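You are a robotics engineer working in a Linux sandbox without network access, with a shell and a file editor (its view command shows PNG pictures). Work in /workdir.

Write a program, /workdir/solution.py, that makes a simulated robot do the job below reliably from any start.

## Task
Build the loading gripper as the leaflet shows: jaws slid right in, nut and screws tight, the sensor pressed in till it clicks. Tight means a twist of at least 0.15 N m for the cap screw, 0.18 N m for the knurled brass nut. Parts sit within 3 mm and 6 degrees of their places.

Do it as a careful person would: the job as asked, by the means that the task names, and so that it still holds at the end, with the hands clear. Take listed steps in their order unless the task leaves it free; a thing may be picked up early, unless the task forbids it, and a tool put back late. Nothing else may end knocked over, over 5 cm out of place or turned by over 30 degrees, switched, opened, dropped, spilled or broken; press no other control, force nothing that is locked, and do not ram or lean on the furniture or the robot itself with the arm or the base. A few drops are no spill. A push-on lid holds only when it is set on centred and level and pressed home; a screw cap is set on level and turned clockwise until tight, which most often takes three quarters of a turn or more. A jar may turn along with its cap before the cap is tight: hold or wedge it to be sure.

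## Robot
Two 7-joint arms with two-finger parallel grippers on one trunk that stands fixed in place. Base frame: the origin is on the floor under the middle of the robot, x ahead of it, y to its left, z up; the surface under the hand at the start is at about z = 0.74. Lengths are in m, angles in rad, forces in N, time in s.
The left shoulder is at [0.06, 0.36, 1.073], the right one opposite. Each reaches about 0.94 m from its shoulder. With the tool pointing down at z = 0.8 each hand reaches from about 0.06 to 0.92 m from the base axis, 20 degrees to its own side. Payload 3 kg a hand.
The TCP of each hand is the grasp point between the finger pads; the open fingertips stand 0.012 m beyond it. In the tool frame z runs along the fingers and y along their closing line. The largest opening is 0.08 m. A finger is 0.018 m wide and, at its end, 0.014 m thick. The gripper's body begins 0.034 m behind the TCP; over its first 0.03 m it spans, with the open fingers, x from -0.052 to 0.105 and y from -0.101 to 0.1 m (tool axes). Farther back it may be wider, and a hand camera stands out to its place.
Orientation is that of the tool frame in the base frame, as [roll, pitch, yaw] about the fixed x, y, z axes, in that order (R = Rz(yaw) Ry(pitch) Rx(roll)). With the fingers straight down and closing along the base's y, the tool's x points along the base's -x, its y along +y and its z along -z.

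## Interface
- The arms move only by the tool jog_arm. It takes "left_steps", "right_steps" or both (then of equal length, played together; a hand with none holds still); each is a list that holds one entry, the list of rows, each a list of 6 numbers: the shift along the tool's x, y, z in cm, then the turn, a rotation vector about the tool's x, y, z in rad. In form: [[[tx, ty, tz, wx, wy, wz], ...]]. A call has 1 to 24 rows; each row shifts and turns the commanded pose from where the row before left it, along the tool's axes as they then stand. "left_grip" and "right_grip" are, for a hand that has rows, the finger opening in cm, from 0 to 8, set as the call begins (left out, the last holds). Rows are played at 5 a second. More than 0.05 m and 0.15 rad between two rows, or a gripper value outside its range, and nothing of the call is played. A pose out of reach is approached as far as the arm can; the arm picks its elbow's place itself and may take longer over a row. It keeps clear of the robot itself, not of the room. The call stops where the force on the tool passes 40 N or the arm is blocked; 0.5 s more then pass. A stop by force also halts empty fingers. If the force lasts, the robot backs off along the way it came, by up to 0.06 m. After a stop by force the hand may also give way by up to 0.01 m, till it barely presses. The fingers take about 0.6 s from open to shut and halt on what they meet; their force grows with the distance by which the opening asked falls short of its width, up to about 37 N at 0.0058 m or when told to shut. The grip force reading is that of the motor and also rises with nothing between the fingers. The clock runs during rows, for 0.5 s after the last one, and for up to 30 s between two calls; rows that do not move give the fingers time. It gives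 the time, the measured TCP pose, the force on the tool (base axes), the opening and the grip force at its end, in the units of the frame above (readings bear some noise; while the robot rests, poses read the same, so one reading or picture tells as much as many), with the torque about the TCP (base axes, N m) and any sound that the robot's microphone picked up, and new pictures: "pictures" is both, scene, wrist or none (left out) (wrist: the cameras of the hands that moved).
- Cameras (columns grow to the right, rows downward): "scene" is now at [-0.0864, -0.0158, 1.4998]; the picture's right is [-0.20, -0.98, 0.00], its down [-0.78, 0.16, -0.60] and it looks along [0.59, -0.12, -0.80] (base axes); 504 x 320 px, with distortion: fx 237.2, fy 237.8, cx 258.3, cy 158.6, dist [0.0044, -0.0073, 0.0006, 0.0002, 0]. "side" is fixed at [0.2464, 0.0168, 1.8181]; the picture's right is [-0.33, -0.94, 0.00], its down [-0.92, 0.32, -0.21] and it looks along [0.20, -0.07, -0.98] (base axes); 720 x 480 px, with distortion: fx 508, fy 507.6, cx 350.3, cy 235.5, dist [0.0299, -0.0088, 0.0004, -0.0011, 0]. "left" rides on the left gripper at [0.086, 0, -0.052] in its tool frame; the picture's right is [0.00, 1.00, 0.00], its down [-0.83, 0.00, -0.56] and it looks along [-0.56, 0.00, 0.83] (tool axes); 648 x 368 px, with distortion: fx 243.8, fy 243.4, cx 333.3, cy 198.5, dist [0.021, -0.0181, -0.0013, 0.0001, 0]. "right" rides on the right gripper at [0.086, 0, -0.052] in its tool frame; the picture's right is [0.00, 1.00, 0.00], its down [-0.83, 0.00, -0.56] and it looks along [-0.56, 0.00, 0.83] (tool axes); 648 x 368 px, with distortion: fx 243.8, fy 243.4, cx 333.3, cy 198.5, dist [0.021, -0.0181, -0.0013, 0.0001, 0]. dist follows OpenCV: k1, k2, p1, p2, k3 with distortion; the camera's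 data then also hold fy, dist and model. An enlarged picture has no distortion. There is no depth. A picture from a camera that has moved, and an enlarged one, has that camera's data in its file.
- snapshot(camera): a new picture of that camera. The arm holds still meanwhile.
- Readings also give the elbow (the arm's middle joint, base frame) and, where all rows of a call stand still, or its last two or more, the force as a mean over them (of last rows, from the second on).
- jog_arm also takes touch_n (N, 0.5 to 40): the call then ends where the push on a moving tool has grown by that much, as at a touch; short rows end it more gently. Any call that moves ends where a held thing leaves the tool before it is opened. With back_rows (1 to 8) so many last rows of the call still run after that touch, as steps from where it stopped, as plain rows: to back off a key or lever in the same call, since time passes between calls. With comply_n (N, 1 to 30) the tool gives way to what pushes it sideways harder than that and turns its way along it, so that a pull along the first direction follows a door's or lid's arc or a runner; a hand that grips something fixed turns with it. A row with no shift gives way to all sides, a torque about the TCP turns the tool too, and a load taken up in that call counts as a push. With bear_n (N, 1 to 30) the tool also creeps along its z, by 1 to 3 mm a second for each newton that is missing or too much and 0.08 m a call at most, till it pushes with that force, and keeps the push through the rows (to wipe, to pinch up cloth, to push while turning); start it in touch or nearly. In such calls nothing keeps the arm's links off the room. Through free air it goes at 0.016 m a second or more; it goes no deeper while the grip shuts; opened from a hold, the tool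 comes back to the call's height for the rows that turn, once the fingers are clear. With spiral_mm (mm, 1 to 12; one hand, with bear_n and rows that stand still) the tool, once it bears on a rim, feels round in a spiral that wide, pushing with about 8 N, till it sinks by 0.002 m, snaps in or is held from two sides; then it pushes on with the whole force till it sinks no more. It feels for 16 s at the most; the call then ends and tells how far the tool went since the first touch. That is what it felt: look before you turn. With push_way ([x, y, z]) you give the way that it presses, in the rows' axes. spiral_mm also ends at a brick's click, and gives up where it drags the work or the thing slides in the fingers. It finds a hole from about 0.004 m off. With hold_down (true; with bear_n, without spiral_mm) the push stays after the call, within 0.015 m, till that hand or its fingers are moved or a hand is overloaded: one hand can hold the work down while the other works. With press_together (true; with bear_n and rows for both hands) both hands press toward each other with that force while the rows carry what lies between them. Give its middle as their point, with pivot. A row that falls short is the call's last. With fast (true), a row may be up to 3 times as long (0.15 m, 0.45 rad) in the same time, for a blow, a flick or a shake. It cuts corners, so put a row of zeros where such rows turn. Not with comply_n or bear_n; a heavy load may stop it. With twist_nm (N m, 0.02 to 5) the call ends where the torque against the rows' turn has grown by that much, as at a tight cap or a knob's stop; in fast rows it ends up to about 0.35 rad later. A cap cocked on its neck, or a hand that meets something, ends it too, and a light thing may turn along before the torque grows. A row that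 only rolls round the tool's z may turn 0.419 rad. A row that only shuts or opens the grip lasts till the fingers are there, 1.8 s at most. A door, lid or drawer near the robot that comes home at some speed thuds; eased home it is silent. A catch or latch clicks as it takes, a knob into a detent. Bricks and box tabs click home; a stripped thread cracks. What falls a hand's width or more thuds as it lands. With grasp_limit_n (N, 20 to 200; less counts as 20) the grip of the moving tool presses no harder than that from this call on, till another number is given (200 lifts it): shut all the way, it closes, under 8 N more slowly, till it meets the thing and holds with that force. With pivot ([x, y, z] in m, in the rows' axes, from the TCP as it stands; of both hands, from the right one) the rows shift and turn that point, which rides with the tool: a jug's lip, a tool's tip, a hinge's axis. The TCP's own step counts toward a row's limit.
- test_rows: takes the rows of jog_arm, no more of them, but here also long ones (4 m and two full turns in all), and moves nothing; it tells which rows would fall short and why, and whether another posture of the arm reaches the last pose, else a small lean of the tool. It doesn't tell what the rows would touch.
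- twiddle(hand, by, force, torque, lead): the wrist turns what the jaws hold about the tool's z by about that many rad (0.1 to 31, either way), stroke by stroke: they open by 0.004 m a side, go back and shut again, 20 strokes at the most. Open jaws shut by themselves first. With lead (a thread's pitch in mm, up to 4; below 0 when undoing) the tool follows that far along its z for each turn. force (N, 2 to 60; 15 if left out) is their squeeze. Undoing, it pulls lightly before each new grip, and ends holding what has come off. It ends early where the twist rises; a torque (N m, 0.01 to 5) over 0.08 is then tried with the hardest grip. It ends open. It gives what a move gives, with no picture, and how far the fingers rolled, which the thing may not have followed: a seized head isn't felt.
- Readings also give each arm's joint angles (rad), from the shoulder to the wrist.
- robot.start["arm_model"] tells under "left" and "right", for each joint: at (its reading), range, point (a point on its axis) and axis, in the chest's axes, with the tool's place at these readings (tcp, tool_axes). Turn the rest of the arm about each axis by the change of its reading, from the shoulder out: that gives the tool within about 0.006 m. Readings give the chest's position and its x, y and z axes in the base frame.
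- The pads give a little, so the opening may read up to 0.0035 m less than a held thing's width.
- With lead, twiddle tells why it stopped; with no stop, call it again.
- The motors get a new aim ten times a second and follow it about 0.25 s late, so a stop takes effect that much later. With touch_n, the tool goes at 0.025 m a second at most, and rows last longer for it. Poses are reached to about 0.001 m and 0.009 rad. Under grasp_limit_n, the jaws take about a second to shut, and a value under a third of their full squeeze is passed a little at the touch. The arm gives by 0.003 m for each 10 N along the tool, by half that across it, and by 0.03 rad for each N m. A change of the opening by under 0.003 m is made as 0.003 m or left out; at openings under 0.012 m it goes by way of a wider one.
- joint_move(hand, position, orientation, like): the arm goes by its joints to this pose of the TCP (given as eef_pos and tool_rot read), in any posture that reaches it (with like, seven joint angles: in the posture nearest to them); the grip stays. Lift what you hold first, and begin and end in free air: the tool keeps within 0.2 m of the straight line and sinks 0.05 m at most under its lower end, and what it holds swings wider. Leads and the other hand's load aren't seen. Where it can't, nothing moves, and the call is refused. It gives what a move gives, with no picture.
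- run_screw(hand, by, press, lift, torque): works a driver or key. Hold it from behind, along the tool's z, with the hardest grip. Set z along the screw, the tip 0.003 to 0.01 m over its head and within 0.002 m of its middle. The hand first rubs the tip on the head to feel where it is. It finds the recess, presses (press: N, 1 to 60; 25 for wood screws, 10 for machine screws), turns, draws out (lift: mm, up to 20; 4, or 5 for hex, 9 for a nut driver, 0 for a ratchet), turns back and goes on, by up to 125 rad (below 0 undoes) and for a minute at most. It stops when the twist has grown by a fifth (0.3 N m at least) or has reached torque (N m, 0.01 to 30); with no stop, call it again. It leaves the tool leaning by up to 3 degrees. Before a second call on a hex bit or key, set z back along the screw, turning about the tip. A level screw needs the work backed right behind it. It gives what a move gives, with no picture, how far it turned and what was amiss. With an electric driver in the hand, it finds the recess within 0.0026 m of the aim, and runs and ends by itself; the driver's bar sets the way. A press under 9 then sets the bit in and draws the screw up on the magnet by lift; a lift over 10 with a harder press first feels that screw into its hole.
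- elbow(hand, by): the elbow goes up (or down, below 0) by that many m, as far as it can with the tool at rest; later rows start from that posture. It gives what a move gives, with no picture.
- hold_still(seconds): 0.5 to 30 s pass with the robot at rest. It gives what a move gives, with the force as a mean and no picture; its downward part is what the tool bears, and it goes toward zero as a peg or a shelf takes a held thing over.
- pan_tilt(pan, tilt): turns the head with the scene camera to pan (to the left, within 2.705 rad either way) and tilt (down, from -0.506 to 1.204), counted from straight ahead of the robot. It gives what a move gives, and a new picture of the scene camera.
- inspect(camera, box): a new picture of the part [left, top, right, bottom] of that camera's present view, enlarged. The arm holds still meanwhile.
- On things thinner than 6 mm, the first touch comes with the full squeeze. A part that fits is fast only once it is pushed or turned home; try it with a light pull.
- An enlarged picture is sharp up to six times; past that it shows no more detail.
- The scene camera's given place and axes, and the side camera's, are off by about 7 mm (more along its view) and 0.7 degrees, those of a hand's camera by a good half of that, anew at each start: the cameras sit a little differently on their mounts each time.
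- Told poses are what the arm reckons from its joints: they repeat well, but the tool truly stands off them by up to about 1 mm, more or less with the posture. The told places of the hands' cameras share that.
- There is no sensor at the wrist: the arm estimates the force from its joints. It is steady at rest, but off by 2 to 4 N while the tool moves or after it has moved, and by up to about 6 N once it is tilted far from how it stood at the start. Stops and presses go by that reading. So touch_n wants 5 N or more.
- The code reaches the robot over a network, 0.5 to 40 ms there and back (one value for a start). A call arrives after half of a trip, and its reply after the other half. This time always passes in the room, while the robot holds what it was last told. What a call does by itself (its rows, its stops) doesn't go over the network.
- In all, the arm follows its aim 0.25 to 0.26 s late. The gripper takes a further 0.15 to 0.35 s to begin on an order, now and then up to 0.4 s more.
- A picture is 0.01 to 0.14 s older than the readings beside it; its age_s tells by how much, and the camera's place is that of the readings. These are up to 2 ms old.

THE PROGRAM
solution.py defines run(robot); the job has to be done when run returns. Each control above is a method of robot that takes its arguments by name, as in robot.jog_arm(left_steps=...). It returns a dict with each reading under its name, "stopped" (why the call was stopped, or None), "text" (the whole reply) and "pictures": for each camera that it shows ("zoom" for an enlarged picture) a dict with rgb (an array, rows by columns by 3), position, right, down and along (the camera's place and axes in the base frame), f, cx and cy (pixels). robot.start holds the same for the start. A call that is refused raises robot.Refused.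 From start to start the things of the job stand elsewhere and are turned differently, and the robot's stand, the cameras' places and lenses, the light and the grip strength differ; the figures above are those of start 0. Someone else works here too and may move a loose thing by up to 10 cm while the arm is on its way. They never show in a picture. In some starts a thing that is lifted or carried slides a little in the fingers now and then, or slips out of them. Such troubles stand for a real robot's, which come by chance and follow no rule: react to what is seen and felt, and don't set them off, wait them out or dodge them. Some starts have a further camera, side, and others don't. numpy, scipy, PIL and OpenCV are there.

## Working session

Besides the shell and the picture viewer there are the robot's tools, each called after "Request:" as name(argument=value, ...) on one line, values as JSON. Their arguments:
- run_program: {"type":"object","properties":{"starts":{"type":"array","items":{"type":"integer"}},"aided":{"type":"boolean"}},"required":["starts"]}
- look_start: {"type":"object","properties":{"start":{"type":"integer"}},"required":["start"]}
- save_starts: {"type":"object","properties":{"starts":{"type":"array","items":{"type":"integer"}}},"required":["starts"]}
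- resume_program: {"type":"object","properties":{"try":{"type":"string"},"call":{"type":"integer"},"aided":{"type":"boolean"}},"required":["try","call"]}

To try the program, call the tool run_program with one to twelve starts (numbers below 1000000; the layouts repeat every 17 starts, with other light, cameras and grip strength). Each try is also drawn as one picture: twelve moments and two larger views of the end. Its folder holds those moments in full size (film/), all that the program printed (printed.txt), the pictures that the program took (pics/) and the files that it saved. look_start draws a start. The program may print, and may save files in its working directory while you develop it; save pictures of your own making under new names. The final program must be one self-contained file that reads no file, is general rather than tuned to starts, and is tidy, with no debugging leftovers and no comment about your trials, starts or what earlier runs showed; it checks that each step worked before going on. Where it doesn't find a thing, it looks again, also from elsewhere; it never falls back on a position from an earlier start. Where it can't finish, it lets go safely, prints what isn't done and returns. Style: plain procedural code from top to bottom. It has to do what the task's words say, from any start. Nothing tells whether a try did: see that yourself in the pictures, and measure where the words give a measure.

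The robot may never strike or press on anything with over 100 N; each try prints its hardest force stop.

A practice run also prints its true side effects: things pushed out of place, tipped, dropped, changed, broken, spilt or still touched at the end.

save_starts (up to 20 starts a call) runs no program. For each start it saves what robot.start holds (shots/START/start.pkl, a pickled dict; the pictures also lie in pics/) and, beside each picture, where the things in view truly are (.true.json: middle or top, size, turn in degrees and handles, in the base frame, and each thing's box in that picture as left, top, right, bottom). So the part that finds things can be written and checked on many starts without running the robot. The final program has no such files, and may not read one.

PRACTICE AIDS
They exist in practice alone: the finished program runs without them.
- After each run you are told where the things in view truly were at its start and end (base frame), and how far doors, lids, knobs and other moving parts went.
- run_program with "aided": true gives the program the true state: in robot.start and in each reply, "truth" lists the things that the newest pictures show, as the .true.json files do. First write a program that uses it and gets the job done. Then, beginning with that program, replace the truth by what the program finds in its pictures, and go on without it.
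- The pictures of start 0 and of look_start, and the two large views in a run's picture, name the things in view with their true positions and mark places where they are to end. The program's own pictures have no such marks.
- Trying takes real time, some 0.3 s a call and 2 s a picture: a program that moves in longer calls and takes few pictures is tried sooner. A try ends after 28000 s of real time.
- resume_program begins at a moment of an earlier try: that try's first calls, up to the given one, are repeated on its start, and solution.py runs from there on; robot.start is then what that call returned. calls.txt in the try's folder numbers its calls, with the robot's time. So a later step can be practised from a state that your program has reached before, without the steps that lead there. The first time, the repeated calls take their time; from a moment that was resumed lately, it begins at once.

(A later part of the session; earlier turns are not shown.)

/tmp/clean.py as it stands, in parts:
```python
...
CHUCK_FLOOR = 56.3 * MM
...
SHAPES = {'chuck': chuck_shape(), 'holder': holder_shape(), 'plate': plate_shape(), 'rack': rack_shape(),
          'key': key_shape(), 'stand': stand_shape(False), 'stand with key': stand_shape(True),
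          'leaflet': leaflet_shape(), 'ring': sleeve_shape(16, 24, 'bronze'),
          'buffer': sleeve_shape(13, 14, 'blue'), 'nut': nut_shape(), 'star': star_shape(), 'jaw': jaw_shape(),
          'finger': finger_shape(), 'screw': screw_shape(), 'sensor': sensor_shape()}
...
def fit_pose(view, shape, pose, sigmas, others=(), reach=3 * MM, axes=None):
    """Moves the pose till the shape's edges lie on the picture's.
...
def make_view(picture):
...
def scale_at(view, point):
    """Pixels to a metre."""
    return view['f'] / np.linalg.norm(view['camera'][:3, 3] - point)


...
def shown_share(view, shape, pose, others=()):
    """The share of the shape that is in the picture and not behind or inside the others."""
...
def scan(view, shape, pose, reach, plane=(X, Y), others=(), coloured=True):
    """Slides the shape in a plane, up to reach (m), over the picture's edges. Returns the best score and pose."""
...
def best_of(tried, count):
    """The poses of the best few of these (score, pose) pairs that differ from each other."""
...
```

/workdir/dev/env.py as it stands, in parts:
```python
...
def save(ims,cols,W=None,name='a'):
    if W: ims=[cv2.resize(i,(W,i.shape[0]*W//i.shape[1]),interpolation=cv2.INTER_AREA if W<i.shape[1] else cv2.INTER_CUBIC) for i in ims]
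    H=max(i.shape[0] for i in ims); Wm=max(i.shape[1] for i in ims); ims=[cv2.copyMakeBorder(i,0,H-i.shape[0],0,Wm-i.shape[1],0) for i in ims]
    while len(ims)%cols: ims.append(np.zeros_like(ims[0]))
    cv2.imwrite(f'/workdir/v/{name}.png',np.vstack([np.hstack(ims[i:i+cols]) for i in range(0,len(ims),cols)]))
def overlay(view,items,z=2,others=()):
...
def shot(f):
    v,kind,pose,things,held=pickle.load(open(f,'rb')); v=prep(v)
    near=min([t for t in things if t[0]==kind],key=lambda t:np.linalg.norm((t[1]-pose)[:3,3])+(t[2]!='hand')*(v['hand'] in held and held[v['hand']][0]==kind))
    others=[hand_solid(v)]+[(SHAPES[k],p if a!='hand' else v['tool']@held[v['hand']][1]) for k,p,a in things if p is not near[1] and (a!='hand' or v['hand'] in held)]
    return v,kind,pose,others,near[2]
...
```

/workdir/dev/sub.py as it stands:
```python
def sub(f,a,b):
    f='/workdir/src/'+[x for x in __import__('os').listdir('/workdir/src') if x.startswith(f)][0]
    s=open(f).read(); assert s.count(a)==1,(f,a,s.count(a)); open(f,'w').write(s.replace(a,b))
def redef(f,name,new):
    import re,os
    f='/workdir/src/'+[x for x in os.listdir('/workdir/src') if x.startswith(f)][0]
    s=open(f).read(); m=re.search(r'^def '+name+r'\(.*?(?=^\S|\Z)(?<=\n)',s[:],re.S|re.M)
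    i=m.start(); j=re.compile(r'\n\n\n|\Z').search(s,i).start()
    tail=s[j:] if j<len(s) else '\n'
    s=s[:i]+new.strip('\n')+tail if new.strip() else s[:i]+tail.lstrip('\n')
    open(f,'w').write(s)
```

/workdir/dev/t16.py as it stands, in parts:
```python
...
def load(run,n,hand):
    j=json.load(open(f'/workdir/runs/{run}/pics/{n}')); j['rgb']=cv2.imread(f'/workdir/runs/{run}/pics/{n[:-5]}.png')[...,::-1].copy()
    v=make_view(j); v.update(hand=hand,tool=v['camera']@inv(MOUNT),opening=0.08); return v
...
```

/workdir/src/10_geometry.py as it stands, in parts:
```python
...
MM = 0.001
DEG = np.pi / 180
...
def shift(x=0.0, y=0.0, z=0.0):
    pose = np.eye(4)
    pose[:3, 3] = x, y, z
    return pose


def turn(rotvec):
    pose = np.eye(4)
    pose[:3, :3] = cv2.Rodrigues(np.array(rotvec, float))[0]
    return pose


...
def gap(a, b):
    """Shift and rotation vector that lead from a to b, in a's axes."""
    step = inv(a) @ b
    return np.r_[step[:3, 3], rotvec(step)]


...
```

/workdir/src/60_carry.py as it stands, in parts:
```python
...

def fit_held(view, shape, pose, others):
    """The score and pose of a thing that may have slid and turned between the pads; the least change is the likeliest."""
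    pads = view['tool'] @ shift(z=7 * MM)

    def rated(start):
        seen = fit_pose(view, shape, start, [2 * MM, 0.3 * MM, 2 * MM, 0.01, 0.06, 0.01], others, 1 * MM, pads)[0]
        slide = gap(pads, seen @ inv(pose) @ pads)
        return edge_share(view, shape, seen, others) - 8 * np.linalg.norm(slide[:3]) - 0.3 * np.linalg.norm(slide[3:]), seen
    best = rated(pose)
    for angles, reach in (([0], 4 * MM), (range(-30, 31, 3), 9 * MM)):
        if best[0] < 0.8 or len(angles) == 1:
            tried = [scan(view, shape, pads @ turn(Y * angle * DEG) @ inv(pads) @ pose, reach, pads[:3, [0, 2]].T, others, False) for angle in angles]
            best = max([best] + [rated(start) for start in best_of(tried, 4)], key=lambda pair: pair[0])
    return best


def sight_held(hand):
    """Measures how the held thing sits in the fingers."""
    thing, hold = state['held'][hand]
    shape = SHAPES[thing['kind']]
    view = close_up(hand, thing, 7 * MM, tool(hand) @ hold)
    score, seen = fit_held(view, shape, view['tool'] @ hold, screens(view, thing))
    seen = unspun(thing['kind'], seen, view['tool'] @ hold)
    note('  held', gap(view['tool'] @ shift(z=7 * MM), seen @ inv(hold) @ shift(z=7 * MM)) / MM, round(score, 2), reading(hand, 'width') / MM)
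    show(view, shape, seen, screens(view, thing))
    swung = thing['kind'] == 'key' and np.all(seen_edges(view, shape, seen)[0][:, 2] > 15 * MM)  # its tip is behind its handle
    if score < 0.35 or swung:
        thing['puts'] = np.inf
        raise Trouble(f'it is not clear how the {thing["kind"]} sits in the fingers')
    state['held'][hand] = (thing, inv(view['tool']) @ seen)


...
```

View /workdir/v/leaf.png

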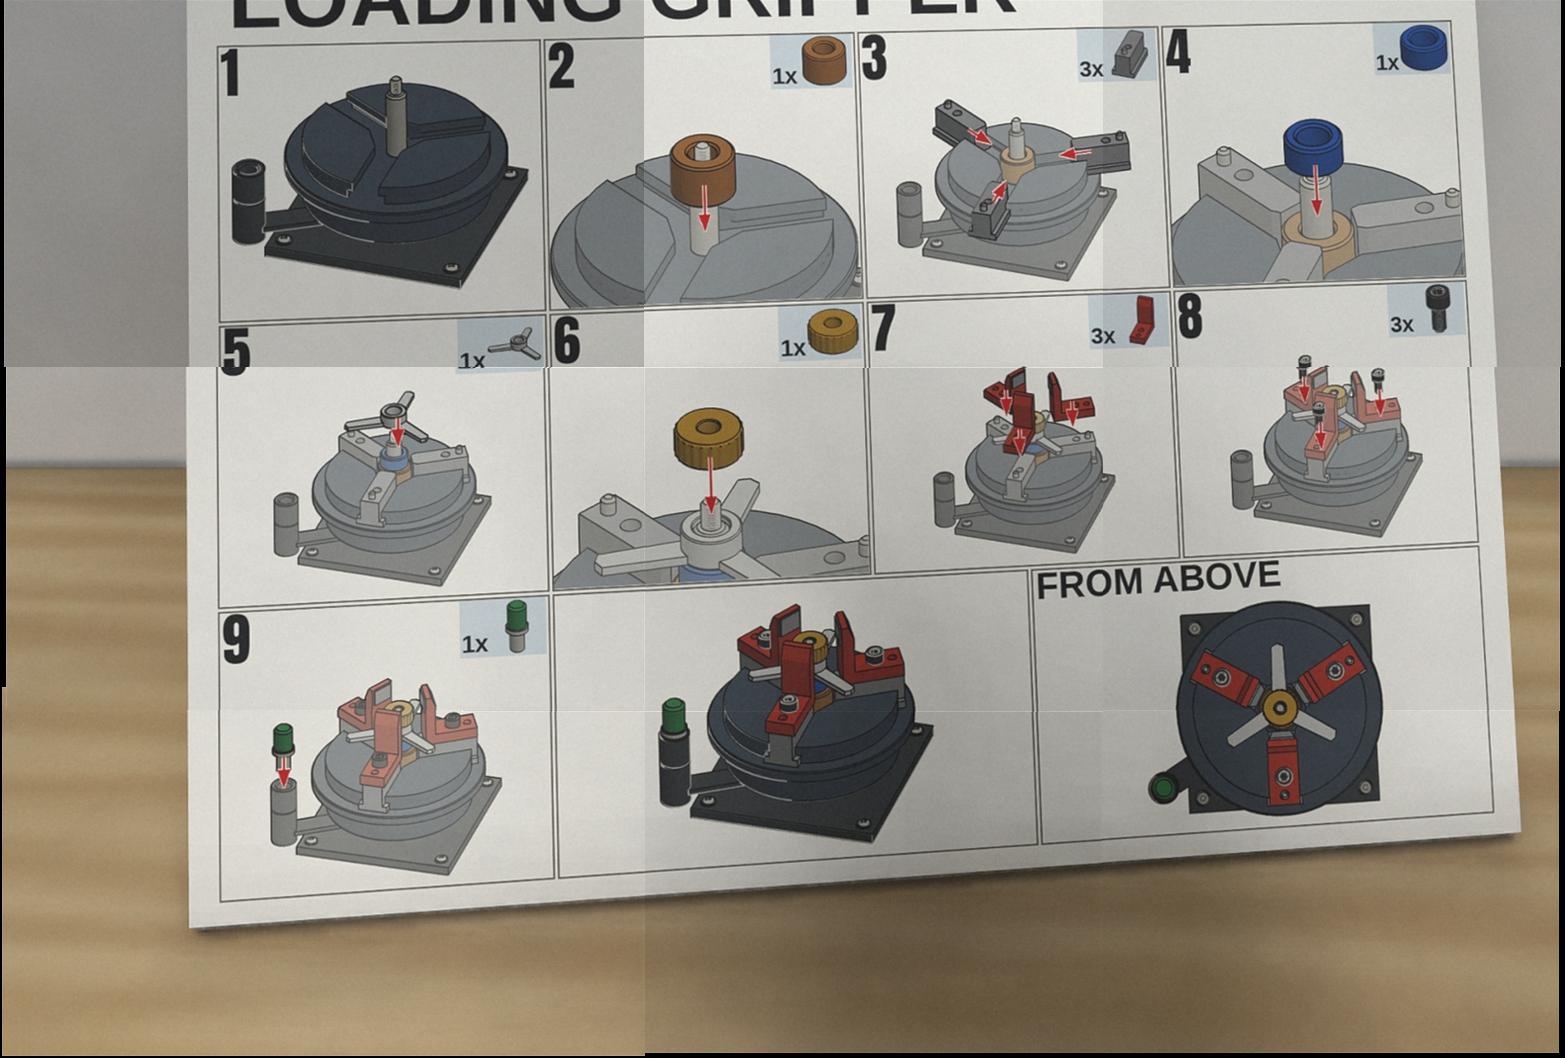

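```bash
cd /workdir && grep -n -A28 'CHECKPOINT nut on' runs/041_start14/log.txt | cut -c1-330; echo; grep -n -A22 'CHECKPOINT nut on' runs/041_start11/log.txt | cut -c1-330; grep -n 'twiddle' runs/046_start18/calls.txt | cut -c1-250;  grep -n 'twiddle' runs/046_start28/calls.txt | cut -c1-250
```

```text
202:[416 c311] CHECKPOINT nut on
203-[420 c314]   body [-0.106  0.683 -0.441  0.     0.     0.78 ] 0.87
204-[422 c315]   arrive 0 [-0.062  0.079 -0.016 -0.407  2.    -0.   ]
205-[424 c316]   creep [-0.063  0.079 -0.416 -0.407  2.    -0.   ] [ 1.5 -2.1  0.5] 
206-[488 c317]   twiddle [609.9  79.4 864.6] -66 lean 0.4 F [ 1.2 -1.5  1.5] T [0.07 0.14 0.13] w 0.0386 0.1 ['fingers rolled: 18.675', 'strokes: 7']
207-[488 c318]   creep [-0.682  0.144  0.298  0.593 -2.    -0.001] [-0.4 -1.7 -0.2] 
208-[550 c319]   twiddle [609.9  79.7 860.8] -66 lean 0.7 F [ 3.1 -1.5 -0.1] T [0.12 0.21 0.09] w 0.0386 0.0 ['fingers rolled: 15.708', 'strokes: 6']
209-[550 c320]   creep [ 0.051  0.473  0.221 -5.593  2.    -0.006] [ 1.4 -2.4 -0.5] 
210-[572 c321] STOP twiddle the twist at the wrist rose to the torque asked for
211-[572 c321]   twiddle [610.   79.6 860.4] 78 lean 0.1 F [ 2.7 -1.   0.2] T [0.07 0.18 0.09] w 0.0386 0.1 ['fingers rolled: 0.367', 'strokes: 2', 'stopped: the twist at the wrist rose to the torque asked for']
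212-[573 c322]   arrive 0 [ 0.001 -0.318  0.284 -0.593 -2.     0.001]
213-[578 c325]   twist 0.15 [ 2.2 -1.7  0.4]
214-[578 c326]   creep [ 0.125  0.263 -0.302  1.593 -2.    -0.002] [ 2.2 -1.7  0.3] 
215-[593 c327] STOP twiddle the twist at the wrist rose to the torque asked for
216-[593 c327]   twiddle [609.5  78.9 860.5] 70 lean 0.1 F [ 0.9 -1.5  0.2] T [ 0.1  -0.09  0.14] w 0.0406 0.0 ['fingers rolled: 0.681', 'strokes: 2', 'stopped: the twist at the wrist rose to the torque asked for']
217-[594 c328]   arrive 0 [-0.132  0.034  0.284  0.407 -2.    -0.   ]
218-[599 c331]   twist 0.15 [ 0.3 -1.5  0.1]
219-[599 c332]   creep [-0.37  -0.228  0.331  0.407 -5.    -0.001] [ 0.4 -1.5  0. ] 
220-[613 c333] STOP twiddle the twist at the wrist rose to the torque asked for
221-[613 c333]   twiddle [610.5  79.7 860.4] 25 lean 0.1 F [ 1.3 -2.1  1.5] T [0.12 0.   0.09] w 0.0406 0.1 ['fingers rolled: 0.367', 'strokes: 2', 'stopped: the twist at the wrist rose to the torque asked for']
222-[614 c334]   arrive 0 [ 0.023  0.16   0.084  0.407 -2.    -0.   ]
223-[619 c337]   twist 0.18000000000000002 [ 0.6 -2.3  0. ]
224-[619 c338]   creep [-0.207 -0.08   0.083 -0.593 -3.     0.001] [ 0.7 -2.1  0.1] 
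225-[632 c339] STOP twiddle the twist at the wrist rose to the torque asked for
226-[632 c339]   twiddle [609.5  79.8 860.2] -22 lean 0.0 F [ 1.8 -0.7 -0.7] T [0.01 0.13 0.1 ] w 0.0406 0.0 ['fingers rolled: 0.384', 'strokes: 2', 'stopped: the twist at the wrist rose to the torque asked for']
227-[633 c340]   arrive 0 [ 0.128  0.098  0.084  0.593 -0.     0.74 ]
228-[638 c343]   twist 0.19000000000000003 [ 2.2 -1.9  0.9]
229-[641 c347]   body [ 0.192 -0.713  0.346  0.     0.     1.456] 0.92
230-[641 c348]   fitted nut [-0.214 -0.094  0.004 -2.118  4.838 -0.   ] 0.86

189:[434 c295] CHECKPOINT nut on
190-[439 c298]   body [ 0.051  0.345 -0.111  0.     0.     0.197] 0.88
191-[440 c299]   arrive 0 [ 0.146  0.115  0.223 -3.593  0.    -0.   ]
192-[442 c300]   creep [ 0.446  0.114  0.323 -3.593  0.    -0.   ] [-0.3  2.   2.4] 
193-[508 c301]   twiddle [510.  -19.8 865.6] -81 lean 0.3 F [ 0.7 -0.2  0.8] T [-0.04  0.06  0.29] w 0.0412 0.1 ['fingers rolled: 18.675', 'strokes: 7']
194-[509 c302]   creep [ 0.119  0.213 -0.162 -3.593 -3.     0.005] [ 0.2 -0.3  1.2] 
195-[576 c303]   twiddle [509.8 -19.5 861.6] -82 lean 0.6 F [0.2 0.2 1.2] T [-0.22 -0.14  0.19] w 0.0414 0.2 ['fingers rolled: 15.708', 'strokes: 6']
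196-[577 c304]   creep [-0.134 -0.123 -0.237  1.593  0.    -0.   ] [ 1.8 -0.9  1.6] 
197-[602 c305] STOP twiddle the twist at the wrist rose to the torque asked for
198-[602 c305]   twiddle [510.  -19.5 860.6] 92 lean 0.2 F [ 0.   2.2 -0.9] T [-0.32 -0.19  0.2 ] w 0.0416 0.1 ['fingers rolled: 0.96', 'strokes: 2', 'stopped: the twist at the wrist rose to the torque asked for']
199-[603 c306]   arrive 0 [-0.25  -0.007 -0.276 -0.593  3.    -0.001]
200-[609 c309]   twist 0.18999999999999995 [-1.2  0.1  1.5]
201-[610 c310]   creep [-0.109  0.144 -0.245 -0.593  2.    -0.001] [-1.2  0.1  1.5] 
202-[653 c311] STOP twiddle the twist at the wrist rose to the torque asked for
203-[653 c311]   twiddle [511.1 -19.3 862.5] 29 lean 0.4 F [1.  2.5 1.4] T [-0.36 -0.04  0.17] w 0.0398 0.1 ['fingers rolled: 3.473', 'strokes: 6', 'stopped: the twist at the wrist rose to the torque asked for']
204-[654 c312]   arrive 0 [-0.183  0.529  0.622 -0.407 -7.     0.001]
205-[658 c315]   twist 0.17 [-1.4  0.9  0.8]
206-[659 c316]   creep [-0.485 -0.125 -0.276 -0.407  0.     0.   ] [-1.4  0.9  0.8] 
207-[674 c317] STOP twiddle the twist at the wrist rose to the torque asked for
208-[674 c317]   twiddle [510.3 -20.  860.7] -15 lean 0.0 F [0.6 2.4 0.4] T [-0.26  0.13  0.09] w 0.0408 0.0 ['fingers rolled: 0.384', 'strokes: 2', 'stopped: the twist at the wrist rose to the torque asked for']
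209-[674 c318]   arrive 0 [-0.328 -0.067 -0.076 -0.593 -0.     0.   ]
210-[680 c321]   twist 0.27999999999999997 [-0.5 -0.2 -0.4]
211-[683 c325]   body [-0.054 -0.172 -0.     0.     0.    -1.103] 0.91
281:281 452.6 s twiddle
283:283 518.6 s twiddle
285:285 541.9 s twiddle
317:317 532.5 s twiddle
319:319 596.4 s twiddle
321:321 619.5 s twiddle
```

```bash
cd /workdir && cat dev/env.py; ls runs/046_start18/pics | sed -n '1,8p'; ls runs/046_start18/pics | wc -l; cat runs/046_start18/pics/$(ls runs/046_start18/pics | grep json | sed -n 100p); sed -n 225,300p runs/046_start18/calls.txt | awk '{printf "%s:%s ", $1, $4}'; grep -n -A16 'plan star' runs/041_start19/log.txt runs/037_start6/log.txt | cut -c1-200
```

```text
import sys,glob,pickle,time,json,os
for f in sorted(glob.glob('/workdir/src/[0-9]*.py')): exec(compile(open(f).read(),f,'exec'))
np.set_printoptions(precision=3,suppress=True,linewidth=170)
NAMES={'base jaw':'jaw','gripper finger':'finger','bronze ring':'ring','blue buffer':'buffer','pusher star':'star','cap screw':'screw','knurled brass nut':'nut','green sensor':'sensor','screw rack':'rack','key stand':'key'}
def survey(n):
    f=sorted(glob.glob(f'/workdir/runs/*_start{n}/survey.pkl'))[-1]
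    o,t=pickle.load(open(f,'rb')); vs=[]
    for s in o:
        v=make_view(s['pic']); v.update(hand=s['hand'],tool=s['tool'],opening=0.08); vs.append(v)
    return vs,[(NAMES[x['name']],np.array(x['centre']),x) for x in t if x['name'] in NAMES]
def save(ims,cols,W=None,name='a'):
    if W: ims=[cv2.resize(i,(W,i.shape[0]*W//i.shape[1]),interpolation=cv2.INTER_AREA if W<i.shape[1] else cv2.INTER_CUBIC) for i in ims]
    H=max(i.shape[0] for i in ims); Wm=max(i.shape[1] for i in ims); ims=[cv2.copyMakeBorder(i,0,H-i.shape[0],0,Wm-i.shape[1],0) for i in ims]
    while len(ims)%cols: ims.append(np.zeros_like(ims[0]))
    cv2.imwrite(f'/workdir/v/{name}.png',np.vstack([np.hstack(ims[i:i+cols]) for i in range(0,len(ims),cols)]))
def overlay(view,items,z=2,others=()):
    im=cv2.resize((255*(view['rgb'][...,::-1]/255)**0.8).astype(np.uint8),None,fx=z,fy=z,interpolation=cv2.INTER_CUBIC)
    for shape,pose in items:
        p,t=seen_edges(view,shape,pose,others)
        if len(p):
            px,n,o,s=find_edges(view,pose,p,t,3); m,w=choose_edges(o,s,1.0)
            for (u,v),mm,ww in zip(px,m,w):
                cv2.circle(im,(int(((u+.5)*z-.5)*16),int(((v+.5)*z-.5)*16)),12,(0,255,0) if abs(mm)<1.5 and ww>.1 else (255,0,255),-1,cv2.LINE_AA,4)
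    return im
def note(*a): print(*a)
def keep(*a): pass
def restore(f):
    d,st,tr=pickle.load(open(f,'rb')); state.update(st); state['now']=st['start']; state.setdefault('doubted',[]); return d,tr
def prep(v):
    w=make_view(dict(rgb=v['rgb'],right=X,down=Y,along=Z,position=Z,f=v['f'],cx=0,cy=0)); w.update(v); return w
def shot(f):
    v,kind,pose,things,held=pickle.load(open(f,'rb')); v=prep(v)
    near=min([t for t in things if t[0]==kind],key=lambda t:np.linalg.norm((t[1]-pose)[:3,3])+(t[2]!='hand')*(v['hand'] in held and held[v['hand']][0]==kind))
    others=[hand_solid(v)]+[(SHAPES[k],p if a!='hand' else v['tool']@held[v['hand']][1]) for k,p,a in things if p is not near[1] and (a!='hand' or v['hand'] in held)]
    return v,kind,pose,others,near[2]
def topdown(extra=(),box=(0.25,0.95,-0.55,0.55),z=0.75):
    r=np.zeros(RELIEF_SIZE,np.uint16)
    for t in state['things']:
        if t['at']!='hand':
            (i,j),p=relief_patch(t); w=r[i:i+p.shape[0],j:j+p.shape[1]]; np.maximum(w,p,out=w)
    im=cv2.applyColorMap(np.uint8(np.clip(r/1300*255,0,255)),cv2.COLORMAP_TURBO); im[r==0]=255
    for pts,c in extra:
        for p in pts:
            i,j=((p[:2]-RELIEF_CORNER)/MM).astype(int); cv2.circle(im,(int(j),int(i)),1,c,-1)
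    a,b=((np.array([box[0],box[2]])-RELIEF_CORNER)/MM).astype(int),((np.array([box[1],box[3]])-RELIEF_CORNER)/MM).astype(int)
    return cv2.resize(im[a[0]:b[0],a[1]:b[1]][::-1,::-1],None,fx=z,fy=z,interpolation=cv2.INTER_AREA)
000_left.json
000_left.png
000_right.json
000_right.png
000_scene.json
000_scene.png
000_side.json
000_side.png
492
{"position": [0.4142, -0.0203, 0.9875], "right": [-0.0037, 1.0, 0.0006], "down": [0.9441, 0.0033, 0.3297], "along": [0.3297, 0.0018, -0.9441], "f": 445.8, "cx": 332.9, "cy": 79.5, "age_s": 0.028}225:inspect 226:inspect 227:joint_move 228:hold_still 229:inspect 230:inspect 231:jog_arm 232:hold_still 233:inspect 234:jog_arm 235:jog_arm 236:jog_arm 237:jog_arm 238:jog_arm 239:joint_move 240:jog_arm 241:jog_arm 242:jog_arm 243:jog_arm 244:joint_move 245:hold_still 246:inspect 247:inspect 248:joint_move 249:hold_still 250:inspect 251:inspect 252:jog_arm 253:hold_still 254:inspect 255:jog_arm 256:jog_arm 257:jog_arm 258:jog_arm 259:jog_arm 260:hold_still 261:inspect 262:joint_move 263:hold_still 264:inspect 265:inspect 266:jog_arm 267:jog_arm 268:jog_arm 269:jog_arm 270:jog_arm 271:jog_arm 272:jog_arm 273:hold_still 274:inspect 275:inspect 276:joint_move 277:hold_still 278:inspect 279:jog_arm 280:jog_arm 281:twiddle 282:jog_arm 283:twiddle 284:jog_arm 285:twiddle 286:jog_arm 287:jog_arm 288:jog_arm 289:jog_arm 290:jog_arm 291:jog_arm 292:hold_still 293:inspect 294:inspect 295:joint_move 296:hold_still 297:inspect 298:inspect 299:jog_arm 300:hold_still runs/041_start19/log.txt:174:[392 c260] plan star right to fitted 4.39 [ 0.345 -0.28   0.746] tilts [15, 15] grip [ 6.193  0.    17.658]
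runs/041_start19/log.txt-175-[397 c265]   sight star [-0.233  0.499 -0.288 -2.608 -2.442  0.643] 0.78
runs/041_start19/log.txt-176-[399 c266]   arrive 0 [-0.258 -0.056 -0.018 -0.8   -4.23  -0.658]
runs/041_start19/log.txt-177-[400 c268]   sight star [-0.811  0.441  0.826 -2.122 -4.898 -0.17 ] 0.89
runs/041_start19/log.txt-178-[401 c269]   arrive 0 [-0.459  0.094  0.085 -1.797  1.871  0.012]
runs/041_start19/log.txt-179-[402 c270]   creep [ 0.473  0.33   0.04  -1.797  1.871  0.012] [-0.3 -0.1  1.4] 
runs/041_start19/log.txt-180-[404 c271]   creep [ 0.478  0.418 -0.165 -1.797  1.871  0.012] [-0.5  0.   1.6] 
runs/041_start19/log.txt-181-[405 c272]   grip 23.099999999999998 33.0 [-0.5  0.   1.4]
runs/041_start19/log.txt-182-[408 c275]   held [-0.257  0.152  0.49   0.949 -5.414 -4.207] 0.46 23.0
runs/041_start19/log.txt-183-[412 c278]   body [ 0.998 -1.052  0.87  -0.    -0.     2.469] 0.92
runs/041_start19/log.txt-184-[412 c279]   held [-0.005 -0.008 -0.046  4.887 -1.153 -3.24 ] 0.48 23.0
runs/041_start19/log.txt-185-[414 c280]   arrive 0 [-0.041 -0.184  0.296 -4.252  0.947  1.009]
runs/041_start19/log.txt-186-[416 c281]   creep [-1.023 -0.285  4.07  -1.253 -1.054  1.002] [-1.7 -0.8 -1.3] stopped in row 9 (right hand): the force on the tool changed
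runs/041_start19/log.txt-187-[418 c282]   creep [-1.053 -0.342  3.853  0.747 -1.055  1.001] [-2.2 -0.9 -0.5] stopped in row 5 (right hand): the force on the tool changed
runs/041_start19/log.txt-188-[436 c283]   spiral [ -0.778   0.341 -12.404] head pan, tilt: [0.042, 0.946]
runs/041_start19/log.txt-189-[441 c288]   body [-0.228 -0.318 -0.037 -0.     0.    -0.908] 0.92
runs/041_start19/log.txt-190-[441 c289]   fitted star [  0.188   0.238   0.278 -10.535   3.023  57.427] 0.84
--
runs/037_start6/log.txt:144:[328 c236] plan star left to fitted 1.13 [ 0.424 -0.308  0.746] tilts [0, 0] grip [ 0.   0.  17.5]
runs/037_start6/log.txt-145-[332 c240]   sight star [ 0.706 -0.503  0.029  0.199 -0.936  3.742] 0.85
runs/037_start6/log.txt-146-[334 c241]   arrive 0 [-0.114 -0.189  1.06  -0.662  2.212 -2.764]
runs/037_start6/log.txt-147-[335 c243]   sight star [ 0.233  0.81   0.12  -2.821  1.147 -1.006] 0.92
runs/037_start6/log.txt-148-[336 c244]   arrive 0 [-0.502 -0.051  0.041 -2.267 -0.804 -1.757]
runs/037_start6/log.txt-149-[337 c245]   creep [-0.522 -0.15  -0.203 -2.267 -0.804 -1.757] [ 0.8 -1.3  2.8] 
runs/037_start6/log.txt-150-[338 c246]   creep [-0.383 -0.482  0.397 -2.267 -0.804 -1.757] [-0.7 -2.3  2.1] 
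runs/037_start6/log.txt-151-[339 c247]   grip 23.099999999999998 39.9 [-0.8 -2.3  2.2]
runs/037_start6/log.txt-152-[343 c250]   held [ 0.166  0.103 -0.161 -2.367 -1.123 -1.256] 0.87 0.87 23.099999999999998
runs/037_start6/log.txt-153-[346 c253]   body [-0.159 -0.15   0.113  0.    -0.    -0.349] 0.91
runs/037_start6/log.txt-154-[346 c254]   held [-0.624 -0.001  0.992 -1.073 -7.271  5.881] 0.47 0.47 22.9
runs/037_start6/log.txt-155-[348 c255]   arrive 0 [ 0.132  0.223 -1.068  4.103 -1.062 -3.166]
runs/037_start6/log.txt-156-[351 c256]   creep [ 0.232 -0.188  0.132  4.103 -1.062 -3.166] [ 0.8 -1.   1.1] 
runs/037_start6/log.txt-157-[352 c257]   creep [ 0.207  0.171  0.233  4.103 -1.062 -3.166] [ 1.6 -0.1  2.8] 
runs/037_start6/log.txt-158-[356 c262]   body [ 0.253 -0.023 -0.002  0.    -0.    -1.82 ] 0.91
runs/037_start6/log.txt-159-[356 c263]   fitted star [-0.346  0.106  0.142 -1.459  5.865 87.249] 0.85
runs/037_start6/log.txt-160-[359 c266]   body [-0.056  0.306 -0.202  0.    -0.     3.342] 0.88
```

```bash
cd /workdir && ls runs/046_start18/pics | grep png | tr '\n' ' ' | cut -c1-3000; grep -n 'inspect' runs/046_start18/calls.txt | awk '{printf "%s ", $1}' | cut -c1-1500
```

```text
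000_left.png 000_right.png 000_scene.png 000_side.png 005_zoom.png 008_zoom.png 013_zoom.png 016_zoom.png 020_zoom.png 024_zoom.png 028_zoom.png 031_zoom.png 035_zoom.png 038_zoom.png 043_zoom.png 047_zoom.png 050_zoom.png 054_zoom.png 057_zoom.png 061_zoom.png 062_zoom.png 065_zoom.png 074_zoom.png 077_zoom.png 078_zoom.png 089_zoom.png 090_zoom.png 094_zoom.png 095_zoom.png 098_zoom.png 106_zoom.png 110_zoom.png 111_zoom.png 123_zoom.png 124_zoom.png 128_zoom.png 129_zoom.png 132_zoom.png 140_zoom.png 144_zoom.png 145_zoom.png 158_zoom.png 159_zoom.png 162_zoom.png 163_zoom.png 167_zoom.png 174_zoom.png 179_zoom.png 180_zoom.png 192_zoom.png 193_zoom.png 198_zoom.png 199_zoom.png 202_zoom.png 209_zoom.png 213_zoom.png 214_zoom.png 223_zoom.png 224_zoom.png 228_zoom.png 229_zoom.png 232_zoom.png 239_zoom.png 243_zoom.png 244_zoom.png 250_zoom.png 255_zoom.png 256_zoom.png 259_zoom.png 260_zoom.png 263_zoom.png 278_zoom.png 279_zoom.png 282_zoom.png 283_zoom.png 286_zoom.png 293_zoom.png 297_zoom.png 298_zoom.png 307_zoom.png 308_zoom.png 312_zoom.png 330_zoom.png 331_zoom.png 334_zoom.png 335_zoom.png 338_zoom.png 345_zoom.png 348_zoom.png 349_zoom.png 350_zoom.png 359_zoom.png 360_zoom.png 363_zoom.png 364_zoom.png 367_zoom.png 374_zoom.png 377_zoom.png 378_zoom.png 379_zoom.png 388_zoom.png 389_zoom.png 392_zoom.png 393_zoom.png 396_zoom.png 403_zoom.png 407_zoom.png 408_zoom.png 409_zoom.png 418_zoom.png 419_zoom.png 423_zoom.png 424_zoom.png 427_zoom.png 434_zoom.png 438_zoom.png 439_zoom.png 440_zoom.png 449_zoom.png 450_zoom.png 454_zoom.png 455_zoom.png 458_zoom.png 465_zoom.png 469_zoom.png 470_zoom.png 471_zoom.png 480_zoom.png 481_zoom.png 484_zoom.png 485_zoom.png 488_zoom.png 505_zoom.png 506_zoom.png 509_zoom.png 510_zoom.png 513_zoom.png 520_zoom.png 524_zoom.png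 525_zoom.png 526_zoom.png 535_zoom.png 536_zoom.png 539_zoom.png 540_zoom.png 543_zoom.png 550_zoom.png 554_zoom.png 555_zoom.png 556_zoom.png 557_zoom.png 558_zoom.png 559_zoom.png 560_zoom.png 566_zoom.png 573_zoom.png 581_zoom.png 588_zoom.png 589_zoom.png 590_zoom.png 591_zoom.png 597_zoom.png 604_zoom.png 610_zoom.png 617_zoom.png 618_zoom.png 619_zoom.png 620_zoom.png 626_zoom.png 638_zoom.png 639_zoom.png 640_zoom.png 643_zoom.png 647_zoom.png 648_zoom.png 649_zoom.png 650_zoom.png 651_zoom.png 657_zoom.png 664_zoom.png 671_zoom.png 678_zoom.png 679_zoom.png 680_zoom.png 687_zoom.png 695_zoom.png 702_zoom.png 714_zoom.png 715_zoom.png 718_zoom.png 722_zoom.png 723_zoom.png 724_zoom.png 725_zoom.png 726_zoom.png 727_zoom.png 728_zoom.png 734_zoom.png 740_zoom.png 747_zoom.png 753_zoom.png 754_zoom.png 755_zoom.png 756_zoom.png 762_zoom.png 768_zoom.png 774_zoom.png 780_zoom.png 781_zoom.png 782_zoom.png 783_zoom.png 796_zoom.png 797_zoom.png 798_zoom.png 801_zoom.png 804_zoom.png 805_zoom.png 815_zoom.png 816_zoom.png 819_zoom.png 826_zoom.png 827_zoom.png 831_zoom.png 832_zoom.png 833_zoom.png 843_zoom.png 844_zoom.png 848_zoom.png 854_zoom.png 855_zoom.png 858_zoom
4:4 7:7 11:11 14:14 17:17 20:20 23:23 26:26 29:29 32:32 36:36 39:39 42:42 45:45 48:48 51:51 52:52 55:55 62:62 65:65 66:66 75:75 76:76 79:79 80:80 83:83 90:90 93:93 94:94 105:105 106:106 109:109 110:110 113:113 120:120 124:124 125:125 136:136 137:137 140:140 141:141 144:144 151:151 155:155 156:156 167:167 168:168 172:172 173:173 176:176 183:183 186:186 187:187 196:196 197:197 200:200 201:201 204:204 211:211 214:214 215:215 220:220 225:225 226:226 229:229 230:230 233:233 246:246 247:247 250:250 251:251 254:254 261:261 264:264 265:265 274:274 275:275 278:278 293:293 294:294 297:297 298:298 301:301 308:308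 311:311 312:312 313:313 321:321 322:322 325:325 326:326 329:329 336:336 339:339 340:340 341:341 349:349 350:350 353:353 354:354 357:357 364:364 368:368 369:369 370:370 378:378 379:379 383:383 384:384 387:387 394:394 398:398 399:399 400:400 408:408 409:409 413:413 414:414 417:417 424:424 428:428 429:429 430:430 438:438 439:439 442:442 443:443 446:446 461:461 462:462 465:465 466:466 469:469 476:476 480:480 481:481 482:482 490:490 491:491 494:494 495:495 498:498 505:505 509:509 510:510 511:511 512:512 513:513 514:514 515:515 521:521 527:527 535:535 542:542 543:543 544:544 545:545 551:551 557:557 563:563 570:570 571:571 572:572 573:573 579:579 590:590 591:591 592:592 595:595 599:599 600:600 601:601 602:602 603:603 609:609 616:616 622:622 629:629 630:630 631:631 638:638 646:646 653:653 664:664 665:665 668:668 672:672 673:673 674:674 675:675 676:676 677:677 678:678 684:684 690:690 69
```

```bash
cd /workdir && cat > dev/t25.py <<'EOF'
exec(open('/workdir/dev/env.py').read())
from PIL import Image
d=sys.argv[1]; cx,cy=map(float,sys.argv[2:4]); first=int(sys.argv[4])
calls=[int(l.split()[0]) for l in open(d+'/calls.txt') if 'inspect' in l]
fs=sorted(glob.glob(d+'/pics/*_zoom.png'),key=lambda f:int(os.path.basename(f).split('_')[0]))
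chuck=shift(cx,cy,0.74+CHUCK_FLOOR)@turn(Z*59.3*DEG)
for c,f in zip(calls,fs):
    if c<first: continue
    j=json.load(open(f[:-3]+'json')); j['rgb']=np.array(Image.open(f).convert('RGB')); v=make_view(j)
    if shown_share(v,SHAPES['chuck'],chuck)<0.8 or v['f']<300 or scale_at(v,chuck[:3,3])<2300: continue
    shape=SHAPES['chuck']; right,down,along=v['camera'][:3,:3].T
    st=[scan(v,shape,shift(*along*k*MM)@chuck,8*MM,(right,down),[],False) for k in (-6,-3,0,3,6)]
    b,s=max((fit_pose(v,shape,p,[3*MM]*3+[0.01]*3,[],3*MM) for p in best_of(st,2)),key=lambda x:x[1])
    nom=b@shift(z=38*MM)@turn(Z*np.pi/3)
    r=[fit_pose(v,SHAPES['star'],nom@turn(Z*a*DEG),[.5*MM]*3+[.002,.002,.05],[],1.5*MM) for a in (-6,-3,0,3)]
    p,s2=max(r,key=lambda x:x[1])
    print(c,os.path.basename(f),round(s,2),round(gap(nom,p)[5]/DEG,1),round(s2,2),flush=True)
EOF
python3 dev/t25.py runs/046_start18 0.51 -0.02 235
```

```text
264 297_zoom.png 0.72 -4.5 0.93
274 307_zoom.png 0.65 -4.6 0.69
278 312_zoom.png 0.64 -4.3 0.72
293 330_zoom.png 0.64 -6.3 0.66
339 377_zoom.png 0.56 -6.1 0.46
349 388_zoom.png 0.59 -5.9 0.61
350 389_zoom.png 0.58 -5.0 0.57
368 407_zoom.png 0.59 -6.1 0.47
378 418_zoom.png 0.57 -6.1 0.56
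379 419_zoom.png 0.57 -6.0 0.57
398 438_zoom.png 0.6 -5.2 0.57
408 449_zoom.png 0.61 -4.9 0.57
428 469_zoom.png 0.53 -5.2 0.59
438 480_zoom.png 0.59 -4.8 0.6
480 524_zoom.png 0.58 -6.2 0.56
490 535_zoom.png 0.6 -6.5 0.59
509 554_zoom.png 0.63 -5.9 0.56
510 555_zoom.png 0.54 -5.8 0.51
511 556_zoom.png 0.61 -5.9 0.52
513 558_zoom.png 0.51 -5.9 0.52
514 559_zoom.png 0.62 -5.9 0.52
543 589_zoom.png 0.52 -6.2 0.53
544 590_zoom.png 0.58 -6.3 0.56
571 618_zoom.png 0.48 -6.2 0.51
572 619_zoom.png 0.59 -6.3 0.55
590 638_zoom.png 0.55 -6.0 0.5
591 639_zoom.png 0.64 -6.0 0.53
599 647_zoom.png 0.68 -5.1 0.69
672 722_zoom.png 0.64 -4.6 0.55
674 724_zoom.png 0.53 -4.8 0.54
677 727_zoom.png 0.56 -4.9 0.52
704 755_zoom.png 0.53 -5.9 0.45
731 782_zoom.png 0.52 -5.8 0.4
745 797_zoom.png 0.54 -5.6 0.54
790 843_zoom.png 0.57 -5.4 0.66
805 858_zoom.png 0.62 -5.8 0.55
806 859_zoom.png 0.53 -5.6 0.54
807 860_zoom.png 0.62 -5.8 0.58
810 863_zoom.png 0.6 -5.7 0.56
811 864_zoom.png 0.52 -5.8 0.56
814 867_zoom.png 0.6 -5.8 0.54
815 868_zoom.png 0.53 -5.8 0.5
816 869_zoom.png 0.61 -5.4 0.53
```

```bash
cd /workdir && cat > /tmp/ed.py <<'EOF'
exec(open('dev/sub.py').read())
sub('60',"""def fit_held(view, shape, pose, others):""","""def spun_starts(thing, pose):
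    \"\"\"The poses from which to fit a thing: the star may have spun about its round hub.\"\"\"
    return [pose @ turn(Z * angle * DEG) for angle in (range(-24, 25, 3) if thing['kind'] == 'star' else [0])]


def fit_held(view, thing, pose):""")
sub('60',"""    pads = view['tool'] @ shift(z=7 * MM)

    def rated""","""    shape, others, pads = SHAPES[thing['kind']], screens(view, thing), view['tool'] @ shift(z=7 * MM)

    def rated""")
sub('60',"    best = rated(pose)\n","    best = max(map(rated, spun_starts(thing, pose)), key=lambda pair: pair[0])\n")
sub('60',"fit_held(view, shape, view['tool'] @ hold, screens(view, thing))","fit_held(view, thing, view['tool'] @ hold)")
EOF
python3 /tmp/ed.py
cat > dev/t26.py <<'EOF'
exec(open('/workdir/dev/env.py').read())
ims=[]
for a in sys.argv[1:]:
    d,c=a.split(':'); v,kind,pose,others,at=shot(f'/workdir/runs/{d}/s{int(c):04d}.pkl')
    screens=lambda *a:others
    t=time.time(); s,p=fit_held(v,{'kind':kind},pose); print(a,kind,round(s,2),gap(pose,p)/MM,time.time()-t)
    ims+=[overlay(v,[(SHAPES[kind],q)],1,others) for q in (pose,p)]
save(ims,2)
EOF
python3 dev/t26.py 041_start19:275 037_start6:254 037_start6:250
```

```text
041_start19:275 star 0.89 [-0.616 -0.099  0.605 -4.581  6.805 58.187] 0.328690767288208
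037_start6:254 star 0.86 [-0.795 -0.022  0.488 -1.047  7.264 92.023] 0.4097743034362793
037_start6:250 star 0.87 [-0.033  0.032  0.033  1.743 -0.356  2.003] 0.3220031261444092
```

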